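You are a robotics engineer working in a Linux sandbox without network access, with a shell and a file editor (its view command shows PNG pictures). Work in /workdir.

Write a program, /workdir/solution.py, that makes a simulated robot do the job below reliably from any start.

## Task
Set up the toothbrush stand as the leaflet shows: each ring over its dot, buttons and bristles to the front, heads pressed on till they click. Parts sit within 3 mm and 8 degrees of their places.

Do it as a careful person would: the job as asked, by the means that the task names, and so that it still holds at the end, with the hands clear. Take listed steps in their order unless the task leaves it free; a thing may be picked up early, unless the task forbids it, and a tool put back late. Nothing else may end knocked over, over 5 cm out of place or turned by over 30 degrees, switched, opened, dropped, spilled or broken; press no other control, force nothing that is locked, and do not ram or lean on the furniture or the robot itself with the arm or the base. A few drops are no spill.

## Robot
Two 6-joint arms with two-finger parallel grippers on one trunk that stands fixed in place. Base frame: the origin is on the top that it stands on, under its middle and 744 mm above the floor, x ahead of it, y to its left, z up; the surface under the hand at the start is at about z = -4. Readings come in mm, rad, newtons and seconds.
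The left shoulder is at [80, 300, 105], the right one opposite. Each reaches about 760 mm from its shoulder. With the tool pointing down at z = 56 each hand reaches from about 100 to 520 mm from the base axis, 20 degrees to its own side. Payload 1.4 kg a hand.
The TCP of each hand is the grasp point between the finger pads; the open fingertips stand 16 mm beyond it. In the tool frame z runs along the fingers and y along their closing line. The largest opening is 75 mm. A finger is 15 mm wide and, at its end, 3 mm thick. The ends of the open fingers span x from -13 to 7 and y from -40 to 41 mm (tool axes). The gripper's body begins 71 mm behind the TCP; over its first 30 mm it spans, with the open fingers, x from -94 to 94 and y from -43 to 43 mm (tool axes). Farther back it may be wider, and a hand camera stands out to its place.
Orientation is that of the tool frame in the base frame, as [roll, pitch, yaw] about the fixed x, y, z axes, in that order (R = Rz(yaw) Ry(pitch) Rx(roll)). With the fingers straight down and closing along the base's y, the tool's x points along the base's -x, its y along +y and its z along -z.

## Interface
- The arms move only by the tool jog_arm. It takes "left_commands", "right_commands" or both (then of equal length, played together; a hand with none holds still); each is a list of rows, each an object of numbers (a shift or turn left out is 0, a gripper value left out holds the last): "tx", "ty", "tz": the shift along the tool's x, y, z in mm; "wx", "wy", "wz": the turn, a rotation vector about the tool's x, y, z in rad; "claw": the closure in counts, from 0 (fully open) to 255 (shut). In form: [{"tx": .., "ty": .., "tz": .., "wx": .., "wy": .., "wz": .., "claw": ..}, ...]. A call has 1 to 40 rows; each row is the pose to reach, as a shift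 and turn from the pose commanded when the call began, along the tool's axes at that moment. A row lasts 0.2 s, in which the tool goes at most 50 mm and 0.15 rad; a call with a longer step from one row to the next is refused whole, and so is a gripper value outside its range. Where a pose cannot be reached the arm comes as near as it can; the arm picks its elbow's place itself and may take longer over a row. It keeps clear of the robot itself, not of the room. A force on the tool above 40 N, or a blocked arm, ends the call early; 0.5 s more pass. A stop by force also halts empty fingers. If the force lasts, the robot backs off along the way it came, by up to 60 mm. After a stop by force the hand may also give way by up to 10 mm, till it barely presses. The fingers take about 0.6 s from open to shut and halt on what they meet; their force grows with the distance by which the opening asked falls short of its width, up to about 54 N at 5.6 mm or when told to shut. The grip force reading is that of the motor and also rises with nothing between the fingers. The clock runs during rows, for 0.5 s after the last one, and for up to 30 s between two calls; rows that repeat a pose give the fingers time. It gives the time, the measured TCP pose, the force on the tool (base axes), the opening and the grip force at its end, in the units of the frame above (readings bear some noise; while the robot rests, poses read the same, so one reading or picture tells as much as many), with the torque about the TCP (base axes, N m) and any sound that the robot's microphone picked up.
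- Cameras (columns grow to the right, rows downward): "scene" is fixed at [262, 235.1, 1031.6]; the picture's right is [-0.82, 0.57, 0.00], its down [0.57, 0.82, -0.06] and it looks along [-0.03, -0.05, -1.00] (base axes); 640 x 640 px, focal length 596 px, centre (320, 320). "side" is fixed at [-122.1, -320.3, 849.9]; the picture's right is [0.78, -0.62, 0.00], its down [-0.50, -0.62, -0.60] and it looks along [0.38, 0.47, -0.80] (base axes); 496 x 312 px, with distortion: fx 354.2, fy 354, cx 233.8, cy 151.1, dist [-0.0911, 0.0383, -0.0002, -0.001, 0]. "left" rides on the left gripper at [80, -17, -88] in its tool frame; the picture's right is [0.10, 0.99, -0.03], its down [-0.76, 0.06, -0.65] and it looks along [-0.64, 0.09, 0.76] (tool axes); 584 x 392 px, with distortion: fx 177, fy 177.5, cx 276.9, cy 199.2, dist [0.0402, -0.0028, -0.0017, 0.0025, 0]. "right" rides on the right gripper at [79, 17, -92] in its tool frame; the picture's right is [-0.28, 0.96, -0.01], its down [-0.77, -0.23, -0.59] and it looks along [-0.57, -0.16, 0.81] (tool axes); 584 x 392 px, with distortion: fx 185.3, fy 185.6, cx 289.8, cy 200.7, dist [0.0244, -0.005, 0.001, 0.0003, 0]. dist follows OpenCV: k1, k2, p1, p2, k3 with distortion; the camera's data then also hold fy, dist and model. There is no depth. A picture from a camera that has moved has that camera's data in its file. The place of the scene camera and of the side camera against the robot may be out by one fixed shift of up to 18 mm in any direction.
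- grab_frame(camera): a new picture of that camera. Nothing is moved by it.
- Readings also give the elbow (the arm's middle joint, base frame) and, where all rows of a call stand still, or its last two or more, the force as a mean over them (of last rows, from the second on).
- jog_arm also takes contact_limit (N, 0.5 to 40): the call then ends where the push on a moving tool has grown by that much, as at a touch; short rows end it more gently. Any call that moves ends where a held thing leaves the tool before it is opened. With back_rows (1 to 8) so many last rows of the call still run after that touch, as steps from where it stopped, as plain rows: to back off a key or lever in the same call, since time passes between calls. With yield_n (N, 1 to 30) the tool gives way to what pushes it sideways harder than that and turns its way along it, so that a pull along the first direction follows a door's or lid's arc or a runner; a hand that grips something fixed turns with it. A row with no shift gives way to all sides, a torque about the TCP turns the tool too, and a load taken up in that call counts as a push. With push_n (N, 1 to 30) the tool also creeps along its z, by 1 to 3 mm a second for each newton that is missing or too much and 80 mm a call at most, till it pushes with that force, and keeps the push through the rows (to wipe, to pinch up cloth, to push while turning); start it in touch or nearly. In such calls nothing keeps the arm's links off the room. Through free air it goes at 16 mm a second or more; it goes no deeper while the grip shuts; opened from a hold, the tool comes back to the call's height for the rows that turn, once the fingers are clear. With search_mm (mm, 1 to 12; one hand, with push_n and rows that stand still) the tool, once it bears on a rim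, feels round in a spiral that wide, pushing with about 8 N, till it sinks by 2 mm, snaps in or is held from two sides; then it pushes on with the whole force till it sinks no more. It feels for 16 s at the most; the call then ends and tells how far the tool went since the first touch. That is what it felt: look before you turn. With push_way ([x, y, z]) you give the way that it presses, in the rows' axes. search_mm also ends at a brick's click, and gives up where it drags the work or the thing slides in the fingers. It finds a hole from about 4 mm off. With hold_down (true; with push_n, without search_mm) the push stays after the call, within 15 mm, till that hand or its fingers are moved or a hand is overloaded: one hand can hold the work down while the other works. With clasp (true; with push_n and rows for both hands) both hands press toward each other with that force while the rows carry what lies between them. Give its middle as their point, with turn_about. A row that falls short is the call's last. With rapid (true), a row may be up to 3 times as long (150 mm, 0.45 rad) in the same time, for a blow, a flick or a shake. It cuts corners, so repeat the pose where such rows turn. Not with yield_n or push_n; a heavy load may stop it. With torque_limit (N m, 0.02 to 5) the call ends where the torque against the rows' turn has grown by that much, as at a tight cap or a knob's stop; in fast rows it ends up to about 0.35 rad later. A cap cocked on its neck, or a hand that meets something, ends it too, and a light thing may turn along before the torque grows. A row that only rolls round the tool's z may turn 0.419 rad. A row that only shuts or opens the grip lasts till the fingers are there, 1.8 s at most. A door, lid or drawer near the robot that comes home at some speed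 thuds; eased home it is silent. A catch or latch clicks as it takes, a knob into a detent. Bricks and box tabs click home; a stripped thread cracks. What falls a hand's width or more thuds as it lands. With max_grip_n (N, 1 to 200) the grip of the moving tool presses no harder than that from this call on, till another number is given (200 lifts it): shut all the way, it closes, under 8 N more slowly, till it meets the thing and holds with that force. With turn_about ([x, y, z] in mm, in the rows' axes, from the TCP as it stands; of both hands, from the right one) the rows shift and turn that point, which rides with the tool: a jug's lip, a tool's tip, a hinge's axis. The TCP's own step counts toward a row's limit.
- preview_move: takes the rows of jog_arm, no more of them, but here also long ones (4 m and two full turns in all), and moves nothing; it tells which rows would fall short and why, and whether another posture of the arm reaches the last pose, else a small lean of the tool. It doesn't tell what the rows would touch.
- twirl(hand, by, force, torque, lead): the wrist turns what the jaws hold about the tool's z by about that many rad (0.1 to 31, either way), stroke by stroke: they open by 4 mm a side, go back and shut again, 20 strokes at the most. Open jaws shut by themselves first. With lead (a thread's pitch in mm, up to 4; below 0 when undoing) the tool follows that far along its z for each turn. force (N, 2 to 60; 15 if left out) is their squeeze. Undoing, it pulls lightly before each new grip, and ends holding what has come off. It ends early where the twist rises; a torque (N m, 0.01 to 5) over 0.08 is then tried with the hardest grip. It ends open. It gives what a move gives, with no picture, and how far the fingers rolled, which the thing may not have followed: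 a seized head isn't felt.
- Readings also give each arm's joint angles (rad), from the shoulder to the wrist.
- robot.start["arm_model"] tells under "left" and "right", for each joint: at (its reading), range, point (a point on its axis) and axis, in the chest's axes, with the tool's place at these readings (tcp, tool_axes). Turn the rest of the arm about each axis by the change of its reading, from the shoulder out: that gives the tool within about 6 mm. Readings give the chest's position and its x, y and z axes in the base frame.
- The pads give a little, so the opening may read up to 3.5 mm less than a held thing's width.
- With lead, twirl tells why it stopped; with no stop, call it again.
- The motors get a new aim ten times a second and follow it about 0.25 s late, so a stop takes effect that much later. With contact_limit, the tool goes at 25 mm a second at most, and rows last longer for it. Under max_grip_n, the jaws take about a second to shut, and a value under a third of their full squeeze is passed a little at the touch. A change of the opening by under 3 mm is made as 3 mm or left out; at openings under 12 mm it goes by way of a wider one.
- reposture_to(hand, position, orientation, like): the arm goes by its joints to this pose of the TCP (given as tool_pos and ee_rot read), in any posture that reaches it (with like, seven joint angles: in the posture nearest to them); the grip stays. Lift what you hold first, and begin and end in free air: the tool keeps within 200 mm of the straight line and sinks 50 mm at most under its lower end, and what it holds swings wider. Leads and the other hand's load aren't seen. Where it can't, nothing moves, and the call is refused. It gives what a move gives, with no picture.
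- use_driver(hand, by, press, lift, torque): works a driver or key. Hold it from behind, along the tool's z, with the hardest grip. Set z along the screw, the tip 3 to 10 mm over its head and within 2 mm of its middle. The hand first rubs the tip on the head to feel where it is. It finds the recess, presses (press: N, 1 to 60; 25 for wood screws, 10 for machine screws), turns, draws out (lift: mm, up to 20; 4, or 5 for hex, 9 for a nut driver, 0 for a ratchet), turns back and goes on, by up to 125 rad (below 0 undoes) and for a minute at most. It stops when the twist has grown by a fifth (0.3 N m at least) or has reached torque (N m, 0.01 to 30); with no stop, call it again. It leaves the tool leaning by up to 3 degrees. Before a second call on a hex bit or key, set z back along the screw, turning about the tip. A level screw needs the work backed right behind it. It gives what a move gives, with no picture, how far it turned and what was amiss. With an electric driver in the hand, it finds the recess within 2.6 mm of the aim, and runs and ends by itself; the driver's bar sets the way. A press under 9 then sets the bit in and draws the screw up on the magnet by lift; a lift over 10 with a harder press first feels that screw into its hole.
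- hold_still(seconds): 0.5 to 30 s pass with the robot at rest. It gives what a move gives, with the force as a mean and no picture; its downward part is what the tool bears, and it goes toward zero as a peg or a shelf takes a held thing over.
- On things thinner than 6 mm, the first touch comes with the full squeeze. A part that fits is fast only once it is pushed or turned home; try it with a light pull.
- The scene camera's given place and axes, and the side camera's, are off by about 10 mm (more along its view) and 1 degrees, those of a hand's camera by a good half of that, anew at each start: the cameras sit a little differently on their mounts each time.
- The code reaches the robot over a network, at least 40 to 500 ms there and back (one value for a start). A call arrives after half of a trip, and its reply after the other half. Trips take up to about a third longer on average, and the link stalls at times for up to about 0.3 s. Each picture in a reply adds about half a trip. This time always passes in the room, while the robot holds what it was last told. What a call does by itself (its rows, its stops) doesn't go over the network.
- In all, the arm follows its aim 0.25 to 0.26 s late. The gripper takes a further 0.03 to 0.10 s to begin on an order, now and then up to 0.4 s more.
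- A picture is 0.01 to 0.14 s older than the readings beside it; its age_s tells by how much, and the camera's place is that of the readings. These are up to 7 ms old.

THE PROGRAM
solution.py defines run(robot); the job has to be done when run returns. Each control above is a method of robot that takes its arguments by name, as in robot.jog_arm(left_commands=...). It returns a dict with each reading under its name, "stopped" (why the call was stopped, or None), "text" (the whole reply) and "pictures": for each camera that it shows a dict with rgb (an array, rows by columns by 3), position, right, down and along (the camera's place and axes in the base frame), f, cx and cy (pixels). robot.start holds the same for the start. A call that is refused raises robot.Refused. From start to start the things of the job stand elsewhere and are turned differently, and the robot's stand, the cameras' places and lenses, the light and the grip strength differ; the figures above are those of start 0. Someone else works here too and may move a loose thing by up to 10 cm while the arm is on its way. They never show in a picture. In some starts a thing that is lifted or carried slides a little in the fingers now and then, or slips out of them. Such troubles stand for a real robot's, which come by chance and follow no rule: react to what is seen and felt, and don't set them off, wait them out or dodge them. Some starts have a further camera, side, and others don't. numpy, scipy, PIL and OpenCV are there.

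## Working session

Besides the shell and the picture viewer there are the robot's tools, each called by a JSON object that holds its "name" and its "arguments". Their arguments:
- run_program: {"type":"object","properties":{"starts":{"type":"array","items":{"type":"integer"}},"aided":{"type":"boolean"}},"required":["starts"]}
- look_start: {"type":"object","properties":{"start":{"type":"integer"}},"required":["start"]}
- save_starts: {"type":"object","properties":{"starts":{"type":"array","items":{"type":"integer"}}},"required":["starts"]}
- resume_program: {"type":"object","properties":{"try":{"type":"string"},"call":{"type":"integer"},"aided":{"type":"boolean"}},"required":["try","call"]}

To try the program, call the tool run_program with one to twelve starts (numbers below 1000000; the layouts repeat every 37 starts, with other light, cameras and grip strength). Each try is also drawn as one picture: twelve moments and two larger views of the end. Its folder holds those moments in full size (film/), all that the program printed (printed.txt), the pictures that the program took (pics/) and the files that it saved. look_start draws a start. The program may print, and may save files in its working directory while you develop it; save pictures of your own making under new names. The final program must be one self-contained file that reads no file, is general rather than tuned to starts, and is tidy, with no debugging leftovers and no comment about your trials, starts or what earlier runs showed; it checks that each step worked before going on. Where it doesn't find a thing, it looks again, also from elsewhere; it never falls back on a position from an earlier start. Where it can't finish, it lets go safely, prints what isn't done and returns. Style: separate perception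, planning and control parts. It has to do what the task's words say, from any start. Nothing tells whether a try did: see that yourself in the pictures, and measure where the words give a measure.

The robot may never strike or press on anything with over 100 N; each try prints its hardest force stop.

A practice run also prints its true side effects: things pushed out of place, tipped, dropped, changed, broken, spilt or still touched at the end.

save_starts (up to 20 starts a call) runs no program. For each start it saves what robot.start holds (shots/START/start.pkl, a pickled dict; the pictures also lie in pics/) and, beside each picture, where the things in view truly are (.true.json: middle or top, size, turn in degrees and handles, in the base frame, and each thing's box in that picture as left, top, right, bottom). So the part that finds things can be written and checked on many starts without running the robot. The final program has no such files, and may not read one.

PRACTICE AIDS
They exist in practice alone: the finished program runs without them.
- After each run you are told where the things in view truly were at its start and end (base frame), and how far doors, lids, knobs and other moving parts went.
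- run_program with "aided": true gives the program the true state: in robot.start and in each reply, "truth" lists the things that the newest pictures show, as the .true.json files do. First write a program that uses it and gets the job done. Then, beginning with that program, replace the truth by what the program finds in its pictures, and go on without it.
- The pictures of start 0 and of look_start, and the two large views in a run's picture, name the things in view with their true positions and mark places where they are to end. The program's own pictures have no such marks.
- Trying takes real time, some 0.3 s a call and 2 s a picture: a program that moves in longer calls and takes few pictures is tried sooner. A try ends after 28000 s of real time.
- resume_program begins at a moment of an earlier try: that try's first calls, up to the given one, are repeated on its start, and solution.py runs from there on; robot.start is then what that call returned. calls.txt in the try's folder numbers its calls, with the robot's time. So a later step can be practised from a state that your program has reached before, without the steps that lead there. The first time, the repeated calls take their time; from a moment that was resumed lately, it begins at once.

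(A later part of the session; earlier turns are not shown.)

{"name": "run_program", "arguments": {"starts": [15,16,17,18,19,21,22,24,25,26,27,30], "aided": true}}

```text
start 15: the program ran to its end; ended at 1527 s after 597 calls; force stops 0; side effects: none; picture: runs/028_start15/film.png
truly, at the start (base frame, mm): toothbrush handle middle [240.0, 185.0, 82.0], turned 47.0 degrees; pink ring middle [236.0, 106.0, 13.0], turned -165.0 degrees; brush cover middle [201.0, -506.0, 13.0], turned 119.0 degrees; toothbrush handle middle [311.0, 189.0, 82.0], turned 176.0 degrees; teal ring middle [295.0, 90.0, 13.0], turned 46.0 degrees; brush cover middle [413.0, -480.0, 13.0], turned 81.0 degrees; toothbrush handle middle [383.0, 193.0, 82.0], turned -112.0 degrees; yellow ring middle [360.0, 101.0, 13.0], turned 28.0 degrees; brush cover middle [421.0, -220.0, 22.0], turned -105.0 degrees; mint rinsing cup middle [450.0, -72.0, 46.0], turned -174.0 degrees; mint rinsing cup middle [458.0, -277.0, 46.0], turned -159.0 degrees; brush head middle [257.0, -433.0, 44.0], turned -115.0 degrees; brush head middle [345.0, -397.0, 44.0], turned -27.0 degrees; brush head middle [418.0, -393.0, 44.0], turned -66.0 degrees; inlet block middle [458.0, 412.0, 48.0], turned -87.0 degrees; orange coupling middle [294.0, 365.0, 17.0], turned -96.0 degrees
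truly, at the end (base frame, mm): toothbrush handle middle [312.0, -165.0, 99.0], turned -87.0 degrees; pink ring middle [307.0, -59.0, 149.0], turned 118.0 degrees; brush cover middle [305.0, -58.0, 213.0], turned 145.0 degrees; toothbrush handle middle [306.0, -59.0, 99.0], turned -87.0 degrees; teal ring middle [310.0, -112.0, 149.0], turned 4.0 degrees; brush cover middle [308.0, -112.0, 213.0], turned 173.0 degrees; toothbrush handle middle [309.0, -112.0, 99.0], turned -85.0 degrees; yellow ring middle [313.0, -164.0, 149.0], turned -13.0 degrees; brush cover middle [310.0, -164.0, 213.0], turned -17.0 degrees; mint rinsing cup middle [305.0, -231.0, 63.0], turned -164.0 degrees; mint rinsing cup middle [292.0, 6.0, 63.0], turned -89.0 degrees; brush head middle [305.0, -59.0, 188.0], turned -86.0 degrees; brush head middle [311.0, -165.0, 188.0], turned -87.0 degrees; brush head middle [308.0, -112.0, 188.0], turned -88.0 degrees; blue coupling middle [244.0, 423.0, 17.0], turned -96.0 degrees; green coupling middle [201.0, 361.0, 17.0], turned -96.0 degrees
[597] The toothbrush stand is set up.
calls 597 cpu 210 real 2658 mem 399

start 16: the program ran to its end; ended at 1238 s after 606 calls; force stops 0; side effects: none; picture: runs/028_start16/film.png
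truly, at the start (base frame, mm): toothbrush handle middle [194.0, 392.0, 83.0], turned -20.0 degrees; pink ring middle [192.0, 324.0, 13.0], turned 161.0 degrees; brush cover middle [373.0, -7.0, 22.0], turned 163.0 degrees; toothbrush handle middle [266.0, 402.0, 83.0], turned -79.0 degrees; teal ring middle [282.0, 319.0, 13.0], turned 98.0 degrees; brush cover middle [227.0, -166.0, 22.0], turned 63.0 degrees; toothbrush handle middle [339.0, 411.0, 83.0], turned 70.0 degrees; yellow ring middle [323.0, 336.0, 13.0], turned 86.0 degrees; brush cover middle [487.0, -59.0, 22.0], turned -53.0 degrees; mint rinsing cup middle [403.0, 54.0, 46.0], turned 159.0 degrees; mint rinsing cup middle [488.0, -147.0, 46.0], turned 69.0 degrees; brush head middle [286.0, -212.0, 44.0], turned -131.0 degrees; brush head middle [363.0, -196.0, 44.0], turned -92.0 degrees; brush head middle [392.0, -199.0, 44.0], turned -52.0 degrees; blue pyjama shorts middle [393.0, -445.0, 32.0], its own corners (two of the hem, then the upper outer ends) [[389.0, -493.0, 1.0], [505.0, -472.0, 1.0], [504.0, -362.0, 4.0], [353.0, -356.0, 2.0]], the middle of its top edge [466.0, -413.0, 1.0], 19% lying open; toothbrush work board middle [442.0, 116.0, 11.0], turned -82.0 degrees
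truly, at the end (base frame, mm): toothbrush handle middle [297.0, 41.0, 101.0], turned -82.0 degrees; pink ring middle [283.0, 149.0, 152.0], turned 77.0 degrees; brush cover middle [281.0, 148.0, 217.0], turned 88.0 degrees; toothbrush handle middle [282.0, 149.0, 101.0], turned -83.0 degrees; teal ring middle [289.0, 95.0, 152.0], turned 128.0 degrees; brush cover middle [288.0, 95.0, 217.0], turned 168.0 degrees; toothbrush handle middle [289.0, 95.0, 101.0], turned -84.0 degrees; yellow ring middle [297.0, 41.0, 152.0], turned 19.0 degrees; brush cover middle [294.0, 41.0, 217.0], turned -30.0 degrees; mint rinsing cup middle [263.0, 215.0, 64.0], turned 174.0 degrees; mint rinsing cup middle [295.0, -28.0, 64.0], turned 144.0 degrees; brush head middle [281.0, 149.0, 192.0], turned -84.0 degrees; brush head middle [288.0, 95.0, 192.0], turned -81.0 degrees; brush head middle [295.0, 41.0, 192.0], turned -84.0 degrees; green coupling middle [132.0, 570.0, 16.0], turned -117.0 degrees; orange coupling middle [259.0, 555.0, 16.0], turned -115.0 degrees
[606] The toothbrush stand is set up.
calls 606 cpu 206 real 2369 mem 392

start 17: the simulator could not run this start; take another

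start 18: the program ran to its end; ended at 2444 s after 1051 calls; force stops 0; side effects: none; picture: runs/028_start18/film.png
truly, at the start (base frame, mm): toothbrush handle middle [310.0, 416.0, 73.0], turned 129.0 degrees; pink ring middle [280.0, 357.0, 6.0], turned -175.0 degrees; brush cover middle [274.0, -122.0, 15.0], turned -29.0 degrees; toothbrush handle middle [379.0, 404.0, 73.0], turned 32.0 degrees; teal ring middle [379.0, 300.0, 6.0], turned -116.0 degrees; brush cover middle [135.0, 6.0, 6.0], turned 4.0 degrees; toothbrush handle middle [448.0, 393.0, 73.0], turned 122.0 degrees; yellow ring middle [426.0, 328.0, 6.0], turned -33.0 degrees; brush cover middle [443.0, -127.0, 15.0], turned -78.0 degrees; mint rinsing cup middle [473.0, 93.0, 38.0], turned 12.0 degrees; mint rinsing cup middle [415.0, -74.0, 38.0], turned 103.0 degrees; brush head middle [230.0, -145.0, 36.0], turned -69.0 degrees; brush head middle [278.0, -187.0, 36.0], turned -167.0 degrees; brush head middle [358.0, -199.0, 36.0], turned -101.0 degrees; blue pyjama shorts middle [250.0, -428.0, 26.0], its own corners (two of the hem, then the upper outer ends) [[233.0, -474.0, -6.0], [350.0, -487.0, -5.0], [381.0, -382.0, -2.0], [238.0, -332.0, -4.0]], the middle of its top edge [329.0, -420.0, -5.0], 19% lying open; toothbrush stand middle [304.0, 119.0, 20.0], turned -99.0 degrees
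truly, at the end (base frame, mm): toothbrush handle middle [315.0, 117.0, 90.0], turned -100.0 degrees; pink ring middle [323.0, 170.0, 139.0], turned 85.0 degrees; brush cover middle [314.0, 118.0, 202.0], turned -2.0 degrees; toothbrush handle middle [307.0, 65.0, 90.0], turned -99.0 degrees; teal ring middle [315.0, 118.0, 139.0], turned -163.0 degrees; brush cover middle [322.0, 169.0, 202.0], turned 85.0 degrees; toothbrush handle middle [324.0, 170.0, 90.0], turned -99.0 degrees; yellow ring middle [307.0, 66.0, 139.0], turned -124.0 degrees; brush cover middle [305.0, 66.0, 202.0], turned -88.0 degrees; mint rinsing cup middle [286.0, 3.0, 55.0], turned -175.0 degrees; mint rinsing cup middle [323.0, 234.0, 55.0], turned 94.0 degrees; brush head middle [322.0, 170.0, 178.0], turned -100.0 degrees; brush head middle [314.0, 118.0, 178.0], turned -101.0 degrees; brush head middle [305.0, 66.0, 178.0], turned -97.0 degrees; blue pyjama shorts middle [250.0, -428.0, 26.0], its own corners (two of the hem, then the upper outer ends) [[233.0, -474.0, -6.0], [350.0, -487.0, -5.0], [381.0, -382.0, -2.0], [238.0, -332.0, -4.0]], the middle of its top edge [329.0, -420.0, -5.0], 19% lying open; green coupling middle [308.0, 629.0, 10.0], turned -76.0 degrees
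[181] white handle (middle): the white handle seems to have been moved
[494] white head (middle): the right arm was stopped: stopped in row 10 (right hand): the held thing left the tool; the commanded pose i
[742] mint cup (left): the left arm was stopped: stopped in row 27 (left hand): the held thing left the tool; the commanded pose is now 
[801] mint cup (right): the left arm was stopped: stopped in row 40 (left hand): the held thing left the tool; the commanded pose is now
[803] mint cup (right): the mint cup has slipped out
[995] mint cup (right): the mint cup has slid in the fingers
[1051] The toothbrush stand is set up.
calls 1051 cpu 376 real 3555 mem 400

start 19: the program ran to its end; ended at 1596 s after 762 calls; force stops 0; side effects: none; picture: runs/028_start19/film.png
truly, at the start (base frame, mm): toothbrush handle middle [287.0, 362.0, 73.0], turned 152.0 degrees; pink ring middle [285.0, 302.0, 3.0], turned -158.0 degrees; brush cover middle [163.0, -306.0, 1.0], turned 177.0 degrees; toothbrush handle middle [358.0, 351.0, 73.0], turned 109.0 degrees; teal ring middle [425.0, 231.0, 3.0], turned 104.0 degrees; brush cover middle [310.0, -209.0, 12.0], turned 44.0 degrees; toothbrush handle middle [430.0, 341.0, 73.0], turned 50.0 degrees; yellow ring middle [352.0, 285.0, 3.0], turned 125.0 degrees; brush cover middle [359.0, -38.0, 12.0], turned -35.0 degrees; mint rinsing cup middle [470.0, 98.0, 37.0], turned -58.0 degrees; mint rinsing cup middle [423.0, -192.0, 37.0], turned 94.0 degrees; brush head middle [209.0, -240.0, 34.0], turned -73.0 degrees; brush head middle [280.0, -231.0, 34.0], turned -107.0 degrees; brush head middle [314.0, -261.0, 34.0], turned -129.0 degrees; blue pyjama shorts middle [247.0, -495.0, 23.0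], its own corners (two of the hem, then the upper outer ends) [[230.0, -541.0, -9.0], [347.0, -552.0, -9.0], [377.0, -446.0, -5.0], [233.0, -399.0, -7.0]], the middle of its top edge [326.0, -485.0, -8.0], 19% lying open; orange coupling middle [378.0, 523.0, 7.0], turned -108.0 degrees
truly, at the end (base frame, mm): toothbrush handle middle [305.0, 106.0, 91.0], turned -98.0 degrees; pink ring middle [305.0, 105.0, 141.0], turned 101.0 degrees; brush cover middle [288.0, -1.0, 206.0], turned -47.0 degrees; toothbrush handle middle [289.0, -1.0, 91.0], turned -97.0 degrees; teal ring middle [297.0, 52.0, 141.0], turned 72.0 degrees; brush cover middle [303.0, 107.0, 206.0], turned 118.0 degrees; toothbrush handle middle [297.0, 52.0, 91.0], turned -98.0 degrees; yellow ring middle [289.0, -1.0, 141.0], turned 130.0 degrees; brush cover middle [295.0, 53.0, 206.0], turned -21.0 degrees; mint rinsing cup middle [303.0, 174.0, 54.0], turned -104.0 degrees; mint rinsing cup middle [268.0, -66.0, 54.0], turned 160.0 degrees; brush head middle [288.0, 0.0, 181.0], turned -99.0 degrees; brush head middle [295.0, 53.0, 181.0], turned -99.0 degrees; brush head middle [303.0, 106.0, 181.0], turned -100.0 degrees; blue pyjama shorts middle [247.0, -495.0, 23.0], its own corners (two of the hem, then the upper outer ends) [[230.0, -541.0, -9.0], [347.0, -552.0, -9.0], [377.0, -446.0, -5.0], [233.0, -399.0, -7.0]], the middle of its top edge [326.0, -485.0, -8.0], 19% lying open; green coupling middle [285.0, 537.0, 7.0], turned -108.0 degrees
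[325] pink ring (left): the pink ring seems to have been moved
[762] The toothbrush stand is set up.
calls 762 cpu 238 real 2696 mem 391

start 21: the program ran to its end; ended at 1428 s after 680 calls; force stops 0; side effects: none; picture: runs/028_start21/film.png
truly, at the start (base frame, mm): toothbrush handle middle [211.0, 345.0, 75.0], turned -177.0 degrees; pink ring middle [289.0, 256.0, 4.0], turned -48.0 degrees; brush cover middle [388.0, -341.0, 4.0], turned -145.0 degrees; toothbrush handle middle [284.0, 354.0, 75.0], turned -90.0 degrees; teal ring middle [231.0, 234.0, 4.0], turned -173.0 degrees; brush cover middle [295.0, -333.0, 4.0], turned -119.0 degrees; toothbrush handle middle [357.0, 364.0, 75.0], turned 67.0 degrees; yellow ring middle [348.0, 280.0, 4.0], turned -79.0 degrees; brush cover middle [455.0, -160.0, 13.0], turned 50.0 degrees; mint rinsing cup middle [453.0, 88.0, 38.0], turned -112.0 degrees; mint rinsing cup middle [420.0, -63.0, 38.0], turned 121.0 degrees; brush head middle [275.0, -266.0, 36.0], turned -64.0 degrees; brush head middle [356.0, -238.0, 36.0], turned -75.0 degrees; brush head middle [436.0, -264.0, 36.0], turned -81.0 degrees; blue pyjama shorts middle [408.0, -495.0, 24.0], its own corners (two of the hem, then the upper outer ends) [[404.0, -543.0, -8.0], [521.0, -522.0, -8.0], [520.0, -412.0, -5.0], [369.0, -406.0, -6.0]], the middle of its top edge [482.0, -464.0, -8.0], 19% lying open; toothbrush leaflet middle [616.0, 145.0, 141.0], turned -83.0 degrees
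truly, at the end (base frame, mm): toothbrush handle middle [299.0, 100.0, 93.0], turned -83.0 degrees; pink ring middle [299.0, 99.0, 144.0], turned 49.0 degrees; brush cover middle [298.0, 100.0, 210.0], turned -53.0 degrees; toothbrush handle middle [306.0, 45.0, 93.0], turned -84.0 degrees; teal ring middle [305.0, 45.0, 144.0], turned -136.0 degrees; brush cover middle [304.0, 46.0, 210.0], turned -134.0 degrees; toothbrush handle middle [313.0, -8.0, 93.0], turned -85.0 degrees; yellow ring middle [314.0, -8.0, 144.0], turned 167.0 degrees; brush cover middle [311.0, -8.0, 210.0], turned 42.0 degrees; mint rinsing cup middle [277.0, 167.0, 55.0], turned -135.0 degrees; mint rinsing cup middle [311.0, -78.0, 55.0], turned -179.0 degrees; brush head middle [312.0, -9.0, 185.0], turned -82.0 degrees; brush head middle [298.0, 100.0, 185.0], turned -83.0 degrees; brush head middle [304.0, 45.0, 185.0], turned -84.0 degrees; green coupling middle [154.0, 450.0, 8.0], turned -25.0 degrees; pink coupling middle [254.0, 566.0, 8.0], turned -67.0 degrees
[379] white head (right): the right arm was stopped: stopped in row 6 (right hand): the held thing left the tool; the commanded pose is 
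[407] white head (right): the right arm was stopped: stopped in row 8 (right hand): the held thing left the tool; the commanded pose is 
[680] The toothbrush stand is set up.
calls 680 cpu 267 real 2534 mem 391

start 22: the program ran to its end; ended at 1313 s after 696 calls; force stops 0; side effects: none; picture: runs/028_start22/film.png
truly, at the start (base frame, mm): toothbrush handle middle [297.0, 317.0, 75.0], turned -75.0 degrees; pink ring middle [298.0, 233.0, 7.0], turned -131.0 degrees; brush cover middle [269.0, -171.0, 16.0], turned 135.0 degrees; toothbrush handle middle [367.0, 308.0, 75.0], turned -143.0 degrees; teal ring middle [348.0, 232.0, 7.0], turned -50.0 degrees; brush cover middle [161.0, -338.0, 8.0], turned 30.0 degrees; toothbrush handle middle [437.0, 299.0, 75.0], turned 38.0 degrees; yellow ring middle [408.0, 203.0, 7.0], turned 178.0 degrees; brush cover middle [431.0, -160.0, 16.0], turned 149.0 degrees; mint rinsing cup middle [509.0, 243.0, 40.0], turned 50.0 degrees; mint rinsing cup middle [382.0, -46.0, 40.0], turned 105.0 degrees; brush head middle [223.0, -281.0, 38.0], turned -52.0 degrees; brush head middle [289.0, -255.0, 38.0], turned -45.0 degrees; brush head middle [366.0, -271.0, 38.0], turned -78.0 degrees; orange coupling middle [381.0, 490.0, 12.0], turned -107.0 degrees; green coupling middle [288.0, 502.0, 12.0], turned -107.0 degrees
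truly, at the end (base frame, mm): toothbrush handle middle [306.0, -35.0, 92.0], turned -97.0 degrees; pink ring middle [320.0, 70.0, 142.0], turned 125.0 degrees; brush cover middle [319.0, 70.0, 205.0], turned 121.0 degrees; toothbrush handle middle [321.0, 69.0, 92.0], turned -96.0 degrees; teal ring middle [313.0, 17.0, 142.0], turned -118.0 degrees; brush cover middle [305.0, -35.0, 205.0], turned 68.0 degrees; toothbrush handle middle [314.0, 17.0, 92.0], turned -97.0 degrees; yellow ring middle [307.0, -34.0, 142.0], turned 178.0 degrees; brush cover middle [312.0, 18.0, 205.0], turned 157.0 degrees; mint rinsing cup middle [317.0, 137.0, 57.0], turned -39.0 degrees; mint rinsing cup middle [288.0, -98.0, 57.0], turned 97.0 degrees; brush head middle [305.0, -34.0, 180.0], turned -97.0 degrees; brush head middle [319.0, 70.0, 180.0], turned -98.0 degrees; brush head middle [312.0, 17.0, 180.0], turned -97.0 degrees; blue pyjama shorts middle [269.0, -531.0, 28.0], its own corners (two of the hem, then the upper outer ends) [[253.0, -577.0, -4.0], [371.0, -586.0, -4.0], [398.0, -480.0, -1.0], [253.0, -435.0, -2.0]], the middle of its top edge [348.0, -519.0, -4.0], 19% lying open; green coupling middle [288.0, 502.0, 12.0], turned -107.0 degrees
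[602] mint cup (right): the stand seems to have been moved
[696] The toothbrush stand is set up.
calls 696 cpu 216 real 2440 mem 410

start 24: the program ran to its end; ended at 1445 s after 662 calls; force stops 0; side effects: none; picture: runs/028_start24/film.png
truly, at the start (base frame, mm): toothbrush handle middle [220.0, 115.0, 80.0], turned -13.0 degrees; pink ring middle [393.0, 35.0, 8.0], turned 15.0 degrees; brush cover middle [314.0, -470.0, 18.0], turned -77.0 degrees; toothbrush handle middle [294.0, 123.0, 80.0], turned 122.0 degrees; teal ring middle [297.0, 22.0, 8.0], turned 0.0 degrees; brush cover middle [255.0, -536.0, 18.0], turned -127.0 degrees; toothbrush handle middle [368.0, 131.0, 80.0], turned -42.0 degrees; yellow ring middle [203.0, 38.0, 8.0], turned -125.0 degrees; brush cover middle [506.0, -390.0, 18.0], turned 146.0 degrees; mint rinsing cup middle [440.0, -140.0, 43.0], turned 59.0 degrees; mint rinsing cup middle [448.0, -411.0, 43.0], turned 156.0 degrees; brush head middle [301.0, -500.0, 40.0], turned -140.0 degrees; brush head middle [340.0, -512.0, 40.0], turned -124.0 degrees; brush head middle [439.0, -500.0, 40.0], turned -66.0 degrees; inlet block middle [390.0, 327.0, 43.0], turned -113.0 degrees; pink coupling middle [310.0, 308.0, 12.0], turned -122.0 degrees
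truly, at the end (base frame, mm): toothbrush handle middle [308.0, -189.0, 98.0], turned -84.0 degrees; pink ring middle [302.0, -135.0, 150.0], turned 13.0 degrees; brush cover middle [306.0, -189.0, 217.0], turned -101.0 degrees; toothbrush handle middle [302.0, -135.0, 98.0], turned -82.0 degrees; teal ring middle [308.0, -189.0, 150.0], turned -46.0 degrees; brush cover middle [300.0, -134.0, 217.0], turned -112.0 degrees; toothbrush handle middle [314.0, -245.0, 98.0], turned -84.0 degrees; yellow ring middle [314.0, -245.0, 150.0], turned -179.0 degrees; brush cover middle [312.0, -245.0, 217.0], turned 70.0 degrees; mint rinsing cup middle [309.0, -315.0, 60.0], turned 36.0 degrees; mint rinsing cup middle [283.0, -67.0, 60.0], turned -116.0 degrees; brush head middle [300.0, -135.0, 191.0], turned -88.0 degrees; brush head middle [306.0, -190.0, 191.0], turned -83.0 degrees; brush head middle [312.0, -245.0, 191.0], turned -86.0 degrees; blue coupling middle [189.0, 343.0, 12.0], turned -32.0 degrees; green coupling middle [185.0, 245.0, 12.0], turned -110.0 degrees
[662] The toothbrush stand is set up.
calls 662 cpu 247 real 2599 mem 386

start 25: the program ran to its end; ended at 1278 s after 599 calls; force stops 0; side effects: none; picture: runs/028_start25/film.png
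truly, at the start (base frame, mm): toothbrush handle middle [186.0, 455.0, 85.0], turned 83.0 degrees; pink ring middle [250.0, 377.0, 13.0], turned 38.0 degrees; brush cover middle [211.0, -88.0, 23.0], turned -119.0 degrees; toothbrush handle middle [260.0, 465.0, 85.0], turned 168.0 degrees; teal ring middle [344.0, 367.0, 13.0], turned 39.0 degrees; brush cover middle [208.0, -16.0, 23.0], turned 56.0 degrees; toothbrush handle middle [334.0, 475.0, 85.0], turned -18.0 degrees; yellow ring middle [186.0, 387.0, 13.0], turned 106.0 degrees; brush cover middle [473.0, -44.0, 23.0], turned -123.0 degrees; mint rinsing cup middle [383.0, 446.0, 48.0], turned 1.0 degrees; mint rinsing cup middle [400.0, 43.0, 48.0], turned -128.0 degrees; brush head middle [280.0, -158.0, 45.0], turned -88.0 degrees; brush head middle [320.0, -146.0, 45.0], turned 1.0 degrees; brush head middle [433.0, -126.0, 45.0], turned -115.0 degrees; green coupling middle [143.0, 615.0, 17.0], turned -92.0 degrees; orange coupling middle [236.0, 628.0, 17.0], turned -92.0 degrees
truly, at the end (base frame, mm): toothbrush handle middle [291.0, 97.0, 103.0], turned -82.0 degrees; pink ring middle [276.0, 207.0, 155.0], turned 77.0 degrees; brush cover middle [275.0, 207.0, 222.0], turned -59.0 degrees; toothbrush handle middle [283.0, 152.0, 103.0], turned -82.0 degrees; teal ring middle [284.0, 152.0, 155.0], turned 40.0 degrees; brush cover middle [282.0, 152.0, 222.0], turned 3.0 degrees; toothbrush handle middle [276.0, 207.0, 103.0], turned -81.0 degrees; yellow ring middle [291.0, 97.0, 155.0], turned 121.0 degrees; brush cover middle [290.0, 97.0, 222.0], turned -101.0 degrees; mint rinsing cup middle [288.0, 27.0, 65.0], turned -74.0 degrees; mint rinsing cup middle [257.0, 275.0, 65.0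], turned -107.0 degrees; brush head middle [282.0, 152.0, 197.0], turned -83.0 degrees; brush head middle [289.0, 97.0, 197.0], turned -83.0 degrees; brush head middle [274.0, 207.0, 197.0], turned -82.0 degrees; blue pyjama shorts middle [391.0, -387.0, 33.0], its own corners (two of the hem, then the upper outer ends) [[388.0, -436.0, 1.0], [504.0, -414.0, 1.0], [503.0, -305.0, 4.0], [351.0, -299.0, 3.0]], the middle of its top edge [464.0, -356.0, 1.0], 19% lying open; orange coupling middle [236.0, 628.0, 17.0], turned -92.0 degrees
[599] The toothbrush stand is set up.
calls 599 cpu 217 real 2380 mem 395

start 26: the program did not end by itself; ended at 146 s after 76 calls; force stops 0; side effects: none; picture: runs/028_start26/film.png
truly, at the start (base frame, mm): toothbrush handle middle [206.0, 474.0, 76.0], turned -128.0 degrees; pink ring middle [192.0, 365.0, 7.0], turned 73.0 degrees; brush cover middle [234.0, -162.0, 16.0], turned 69.0 degrees; toothbrush handle middle [278.0, 473.0, 76.0], turned -105.0 degrees; teal ring middle [336.0, 369.0, 7.0], turned 173.0 degrees; brush cover middle [157.0, 42.0, 16.0], turned -113.0 degrees; toothbrush handle middle [349.0, 471.0, 76.0], turned -3.0 degrees; yellow ring middle [283.0, 396.0, 7.0], turned -179.0 degrees; brush cover middle [426.0, 80.0, 16.0], turned -166.0 degrees; mint rinsing cup middle [388.0, 131.0, 40.0], turned -56.0 degrees; mint rinsing cup middle [343.0, 31.0, 40.0], turned -10.0 degrees; brush head middle [199.0, -105.0, 38.0], turned -104.0 degrees; brush head middle [263.0, -129.0, 38.0], turned -103.0 degrees; brush head middle [333.0, -143.0, 38.0], turned -95.0 degrees; toothbrush work board middle [405.0, 169.0, 5.0], turned -91.0 degrees; blue pyjama shorts middle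 [271.0, -378.0, 27.0], its own corners (two of the hem, then the upper outer ends) [[259.0, -425.0, -5.0], [378.0, -422.0, -5.0], [394.0, -313.0, -2.0], [245.0, -284.0, -3.0]], the middle of its top edge [348.0, -358.0, -5.0], 19% lying open
truly, at the end (base frame, mm): toothbrush handle middle [206.0, 474.0, 76.0], turned -128.0 degrees; pink ring middle [192.0, 365.0, 7.0], turned 73.0 degrees; brush cover middle [234.0, -162.0, 16.0], turned 69.0 degrees; toothbrush handle middle [278.0, 473.0, 76.0], turned -105.0 degrees; teal ring middle [336.0, 369.0, 7.0], turned 173.0 degrees; brush cover middle [157.0, 42.0, 16.0], turned -113.0 degrees; toothbrush handle middle [349.0, 471.0, 76.0], turned -3.0 degrees; yellow ring middle [283.0, 396.0, 7.0], turned -179.0 degrees; brush cover middle [426.0, 80.0, 16.0], turned -166.0 degrees; mint rinsing cup middle [388.0, 131.0, 40.0], turned -56.0 degrees; mint rinsing cup middle [343.0, 31.0, 40.0], turned -10.0 degrees; brush head middle [199.0, -105.0, 38.0], turned -104.0 degrees; brush head middle [263.0, -129.0, 38.0], turned -103.0 degrees; brush head middle [333.0, -143.0, 38.0], turned -95.0 degrees; blue pyjama shorts middle [271.0, -378.0, 27.0], its own corners (two of the hem, then the upper outer ends) [[259.0, -425.0, -5.0], [378.0, -422.0, -5.0], [394.0, -313.0, -2.0], [245.0, -284.0, -3.0]], the middle of its top edge [348.0, -358.0, -5.0], 19% lying open; toothbrush stand middle [243.0, 172.0, 21.0], turned -91.0 degrees

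start 27: the program ran to its end; ended at 1409 s after 617 calls; force stops 0; side effects: none; picture: runs/028_start27/film.png
truly, at the start (base frame, mm): toothbrush handle middle [212.0, 191.0, 80.0], turned -9.0 degrees; pink ring middle [357.0, 97.0, 12.0], turned 109.0 degrees; brush cover middle [192.0, -482.0, 13.0], turned 11.0 degrees; toothbrush handle middle [281.0, 196.0, 80.0], turned 13.0 degrees; teal ring middle [275.0, 110.0, 12.0], turned 127.0 degrees; brush cover middle [275.0, -356.0, 21.0], turned 29.0 degrees; toothbrush handle middle [351.0, 201.0, 80.0], turned -112.0 degrees; yellow ring middle [240.0, 109.0, 12.0], turned 92.0 degrees; brush cover middle [405.0, -243.0, 21.0], turned 4.0 degrees; mint rinsing cup middle [359.0, 18.0, 44.0], turned -150.0 degrees; mint rinsing cup middle [412.0, -194.0, 44.0], turned 12.0 degrees; brush head middle [239.0, -397.0, 42.0], turned -78.0 degrees; brush head middle [315.0, -407.0, 42.0], turned -55.0 degrees; brush head middle [412.0, -364.0, 42.0], turned -84.0 degrees; inlet block middle [420.0, 429.0, 48.0], turned -86.0 degrees; orange coupling middle [258.0, 380.0, 17.0], turned -57.0 degrees
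truly, at the end (base frame, mm): toothbrush handle middle [289.0, -148.0, 96.0], turned -87.0 degrees; pink ring middle [281.0, -46.0, 145.0], turned 72.0 degrees; brush cover middle [279.0, -46.0, 208.0], turned 22.0 degrees; toothbrush handle middle [285.0, -97.0, 96.0], turned -87.0 degrees; teal ring middle [284.0, -97.0, 145.0], turned 109.0 degrees; brush cover middle [283.0, -97.0, 208.0], turned 17.0 degrees; toothbrush handle middle [281.0, -45.0, 96.0], turned -87.0 degrees; yellow ring middle [288.0, -148.0, 145.0], turned 58.0 degrees; brush cover middle [287.0, -148.0, 207.0], turned -45.0 degrees; mint rinsing cup middle [265.0, 18.0, 61.0], turned -176.0 degrees; mint rinsing cup middle [282.0, -213.0, 61.0], turned 53.0 degrees; brush head middle [287.0, -148.0, 183.0], turned -89.0 degrees; brush head middle [284.0, -97.0, 183.0], turned -86.0 degrees; brush head middle [279.0, -45.0, 183.0], turned -88.0 degrees; blue coupling middle [207.0, 437.0, 17.0], turned -57.0 degrees; green coupling middle [164.0, 374.0, 17.0], turned -57.0 degrees
[279] pink ring (left): the fingers missed the pink ring
[617] The toothbrush stand is set up.
calls 617 cpu 225 real 2484 mem 397

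start 30: the program ran to its end; ended at 1855 s after 746 calls; force stops 0; side effects: none; picture: runs/028_start30/film.png
truly, at the start (base frame, mm): toothbrush handle middle [279.0, 287.0, 82.0], turned 99.0 degrees; pink ring middle [322.0, 188.0, 11.0], turned 9.0 degrees; brush cover middle [152.0, -228.0, 10.0], turned -95.0 degrees; toothbrush handle middle [352.0, 280.0, 82.0], turned 138.0 degrees; teal ring middle [267.0, 174.0, 11.0], turned -72.0 degrees; brush cover middle [139.0, -148.0, 12.0], turned -152.0 degrees; toothbrush handle middle [425.0, 273.0, 82.0], turned -150.0 degrees; yellow ring middle [419.0, 212.0, 11.0], turned -154.0 degrees; brush cover middle [444.0, -205.0, 21.0], turned -93.0 degrees; mint rinsing cup middle [430.0, -2.0, 45.0], turned 124.0 degrees; mint rinsing cup middle [425.0, -119.0, 45.0], turned 50.0 degrees; brush head middle [231.0, -310.0, 43.0], turned -109.0 degrees; brush head middle [297.0, -344.0, 43.0], turned -45.0 degrees; brush head middle [377.0, -319.0, 43.0], turned -63.0 degrees; orange coupling middle [364.0, 450.0, 15.0], turned -105.0 degrees; inlet block middle [532.0, 472.0, 46.0], turned -95.0 degrees
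truly, at the end (base frame, mm): toothbrush handle middle [301.0, -78.0, 100.0], turned -97.0 degrees; pink ring middle [312.0, 30.0, 151.0], turned 42.0 degrees; brush cover middle [298.0, -79.0, 217.0], turned 78.0 degrees; toothbrush handle middle [306.0, -24.0, 100.0], turned -98.0 degrees; teal ring middle [306.0, -24.0, 151.0], turned -14.0 degrees; brush cover middle [305.0, -25.0, 217.0], turned 144.0 degrees; toothbrush handle middle [312.0, 30.0, 100.0], turned -95.0 degrees; yellow ring middle [302.0, -79.0, 151.0], turned -133.0 degrees; brush cover middle [310.0, 30.0, 217.0], turned -60.0 degrees; mint rinsing cup middle [306.0, 98.0, 63.0], turned 107.0 degrees; mint rinsing cup middle [283.0, -147.0, 63.0], turned 90.0 degrees; brush head middle [300.0, -78.0, 191.0], turned -94.0 degrees; brush head middle [304.0, -24.0, 191.0], turned -96.0 degrees; brush head middle [310.0, 30.0, 191.0], turned -97.0 degrees; green coupling middle [270.0, 459.0, 15.0], turned -105.0 degrees; blue pyjama shorts middle [286.0, -574.0, 31.0], its own corners (two of the hem, then the upper outer ends) [[271.0, -620.0, 0.0], [390.0, -626.0, 0.0], [413.0, -518.0, 3.0], [267.0, -479.0, 1.0]], the middle of its top edge [364.0, -560.0, 0.0], 19% lying open
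[335] white head (left): the right arm was stopped: stopped in row 13 (right hand): the held thing left the tool; the commanded pose is 
[540] blue cover (left): the right arm was stopped: stopped in row 19 (right hand): the held thing left the tool; the commanded pose is 
[746] The toothbrush stand is set up.
calls 746 cpu 338 real 3073 mem 391
```

```bash
cd /workdir; ls runs/028_start26; tail -30 runs/028_start26/printed.txt; tail -20 runs/028_start26/log.txt; tail -5 runs/028_start26/calls.txt; cat dev/harness.py
```

```text
calls.pkl
calls.txt
film
film.png
log.txt
pics
printed.txt
snaps.pkl
solution.py
66 calibration 711 3588 0.23 [0.59 0.28 0.35 0.56 0.5  0.45]
76 calibration 853 4536 0.23 [0.63 0.3  0.38 0.56 0.54 0.42]
72 135.9 s grab_frame
73 138.9 s jog_arm
74 139.2 s grab_frame
75 144.0 s jog_arm
76 145.7 s jog_arm
"dev: records a try (replies + snapshots), compares with the truth, and can replay the first calls of an earlier try"
import os; os.environ.setdefault('OMP_NUM_THREADS','1'); os.environ.setdefault('OPENBLAS_NUM_THREADS','1')
import sys,time,traceback,resource; sys.path.insert(0,'/workdir/dev')
import lib; from lib import *
cv2.setNumThreads(1)
def stream(f):
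    f=open(f,'rb')
    while True:
        try: yield pickle.load(f)
        except (EOFError,pickle.UnpicklingError): return
LIMIT=850
class Done(BaseException): pass
class Rec:
    def __init__(s,robot,old=None,upto=0,out='.'):
        s.r=robot; s.old=stream(f'/workdir/runs/{old}/calls.pkl') if old else None; s.upto=upto; s.n=0; s.f=open(out+'/calls.pkl','wb'); s.log=open(out+'/log.txt','w',buffering=1); s.snap=open(out+'/snaps.pkl','wb')
        s.start=next(s.old) if old else dict(robot.start); pickle.dump(s.start,s.f); s.Refused=robot.Refused if robot else type('Refused',(Exception,),{}); s.truth=s.start.get('truth',[]); s.all={}; lib.debug=s.debug
        s.said=0
        def say(*a):
            s.said+=1; s.debug('PRINT',*map(str,a))
            if s.said<7 or a[0][0] in 'NT': print(f'[{s.n}]',str(a[0])[:130])
        lib.print=say
    def __getattr__(s,name):
        def call(**k):
            if s.n<s.upto:
                try: n,k0,r=next(s.old)
                except StopIteration: raise Done()
                if n!=name or not same(k,k0): s.debug('DIVERGED',n,name); print('DIVERGED at',s.n,n,name); raise Done()
            elif s.r is None or s.n>LIMIT or os.path.exists("/tmp/stop"): raise Done()
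            elif s.pending and name=='jog_arm': r=s.inject(k)
            else: r=dict(getattr(s.r,name)(**k))
            s.n+=1; pickle.dump((name,k,r),s.f); s.f.flush(); s.truth=r.get('truth') or []
            if s.n<90:
                for t in s.truth: s.all[t['name'],tuple(t['centre'])]=t
            if r.get('heard') or r.get('stopped'): s.debug('HEARD',str(r.get('heard')),str(r.get('stopped')))
            return r
        return call
    pending=False; drops=0; rng=None
    def inject(s,k):
        s.pending=False; key=[x for x in k if x.endswith('_commands')][0]; rows=k[key]; i=int(s.rng.integers(0,max(len(rows)-4,1)))
        wide=float(np.clip((76-s.width-12)/.3,0,255)); rows=rows[:i]+[dict(x,claw=wide) for x in rows[i:i+3]]
        s.r.jog_arm(**{key:rows}); r=dict(s.r.jog_arm(**{key:[dict(claw=255)]*3})); r['stopped']='INJECTED drop'; return r
    def debug(s,*a):
        if a[0]=='gripped': s.width=a[1]
        if a[0]=='lifted' and s.drops:
            s.rng=s.rng or np.random.default_rng(int(abs(s.start['left_tool_pos'][0])*10)); s.pending=s.rng.random()<s.drops
        V=[x for x in a if isinstance(x,list) and x and isinstance(x[0],View)]; S=[x for x in a if isinstance(x,Scene)]; P=[x for x in a if isinstance(x,Part)]
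        T=list(s.all.values()) if a[0]=='survey' else s.truth
        if V and S:
            lean=lambda p:replace(p,shape=None); site=copy.copy(S[0].site); site.shape=None
            pickle.dump(dict(label=a[0],n=s.n,views=[{k:(np.packbits(x) if k=='blocked' else x) for k,x in v.__dict__.items() if k not in('levels','tints')} for v in V[0]],site=site,palette=S[0].palette,parts=[lean(p) for p in S[0].parts],
                clutter=S[0].clutter if a[0] in('survey','search') else None,part=lean(P[0]) if P else None,index=next((i for i,p in enumerate(S[0].parts) if P and p is P[0]),None),truth=T),s.snap); s.snap.flush()
        s.log.write(f'{s.n} '+' '.join(('\n    ' if len(P)>3 else '')+versus(x,T) if isinstance(x,Part) else '%.2f'%x if isinstance(x,(float,np.floating)) else str(x) for x in a if not isinstance(x,Scene) and not any(x is v for v in V))+'\n')
def same(a,b):
    if isinstance(a,dict): return a.keys()==b.keys() and all(same(a[k],b[k]) for k in a)
    if isinstance(a,list): return len(a)==len(b) and all(same(x,y) for x,y in zip(a,b))
    return abs(a-b)<.02 if isinstance(a,float) else a==b
def nearest(p,T):
    c=[t for t in T if t['name'].endswith(p.kind.name)]
    return min(c,key=lambda t:norm(p.middle-t['centre'])) if c else None
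def versus(p,T):
    t=nearest(p,T); o='%s %s y%.0f t%.0f s%.2f'%(p,p.middle.round().astype(int),np.degrees(heading(p.pose[:3,0])),np.degrees(np.arccos(np.clip(p.pose[2,2],-1,1))),p.score)
    if t: o+=' {d%s'%(p.middle-t['centre']).round(1)+(' dy%.0f'%np.degrees(wrap(heading(p.pose[:3,0])-np.radians(t['yaw']-90))) if p.kind.keyed else '')+' t%s}'%t['tilt']
    return o
def snaps(run,labels=None):
    for e in stream(f'/workdir/runs/{run}/snaps.pkl'):
        if labels and not e['label'].startswith(labels): continue
        V=[]
        for d in e['views']:
            v=View.__new__(View); v.__dict__.update(d); v.blocked=np.unpackbits(v.blocked)[:v.rgb.size//3].reshape(v.rgb.shape[:2])>0; e['palette'].balance(v); V.append(v)
        site=e['site']; site.__dict__.setdefault('gap',409.5-site.board_edges[1]); site.shape=stand_shape(site.scale); S=Scene(site,e['palette']); S.parts=e['parts']; S.clutter=e['clutter']
        for p in S.parts+[e['part']]*(e['part'] is not None): p.shape=part_shape(p.kind,site.scale)
        yield e['label'],e['n'],V,S,(S.parts[e['index']] if e['index'] is not None else e['part']),e['truth']
def go(robot,old=None,upto=0,out='.',drops=0,limit=1300):
    global LIMIT; LIMIT=limit
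    R=Rec(robot,old,upto,out); R.drops=drops; t0=time.time()
    try: lib.run(R)
    except Done: pass
    except Exception: print(''.join(traceback.format_exc().splitlines(True)[-7:])); R.log.write(traceback.format_exc())
    print('calls',R.n,'cpu %.0f real %.0f mem %d'%(time.process_time(),time.time()-t0,resource.getrusage(0).ru_maxrss//1024))
if __name__=='__main__':
    os.makedirs('/tmp/replay',exist_ok=True); go(None,sys.argv[1],int(sys.argv[2]) if len(sys.argv)>2 else 10**6,'/tmp/replay')
```

```bash
cd /workdir; time timeout 550 python dev/harness.py 028_start26; cat /tmp/replay/log.txt | cut -c1-200; free -m; dmesg 2>/dev/null | tail
```

```text
calls 76 cpu 42 real 42 mem 442
66 calibration 711 3588 0.23 [0.59 0.28 0.35 0.56 0.5  0.45]
76 calibration 853 4536 0.23 [0.63 0.3  0.38 0.56 0.54 0.42]
76 survey 
    teal ring [336 369   7] y0 t0 s0.95 {d[-0.1  0.2 -0. ] t0} 
    mint cup [388 131  40] y0 t0 s0.91 {d[-0.2 -0.3  0.3] t0} 
    mint cup [342  31  41] y0 t0 s0.90 {d[-0.7 -0.2  0.6] t0} 
    white head [ 333 -143   38] y174 t0 s0.89 {d[ 0.2 -0.3  0.4] dy-1 t0} 
    yellow ring [283 397   7] y0 t0 s0.88 {d[0.1 1.2 0.5] t0} 
    blue cover [ 232 -162   15] y0 t0 s0.88 {d[-1.8  0.2 -1.1] t0} 
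    white handle [278 473  76] y165 t0 s0.82 {d[0.1 0.3 0.5] dy-0 t0} 
    white head [ 264 -129   39] y166 t0 s0.83 {d[ 0.5 -0.4  0.7] dy-1 t0} 
    blue cover [156  43  15] y0 t0 s0.83 {d[-0.7  0.7 -0.9] t0} 
    white head [ 198 -105   38] y165 t0 s0.80 {d[-0.6  0.1  0.4] dy-1 t0} 
    pink ring [192 366   8] y0 t0 s0.78 {d[0.2 1.4 0.5] t0} 
    white handle [350 472  76] y-93 t0 s0.78 {d[0.9 0.8 0.5] dy-0 t0} 
    white handle [206 475  76] y129 t0 s0.78 {d[0.4 1.2 0.2] dy-13 t0} 
    blue cover [425  80  15] y0 t0 s0.85 {d[-0.8 -0.4 -0.5] t0}
               total        used        free      shared  buff/cache   available
Mem:            3984         391        3365          13         466        3593
Swap:              0           0           0
real	0m42.446s
user	0m41.672s
sys	0m0.495s
```

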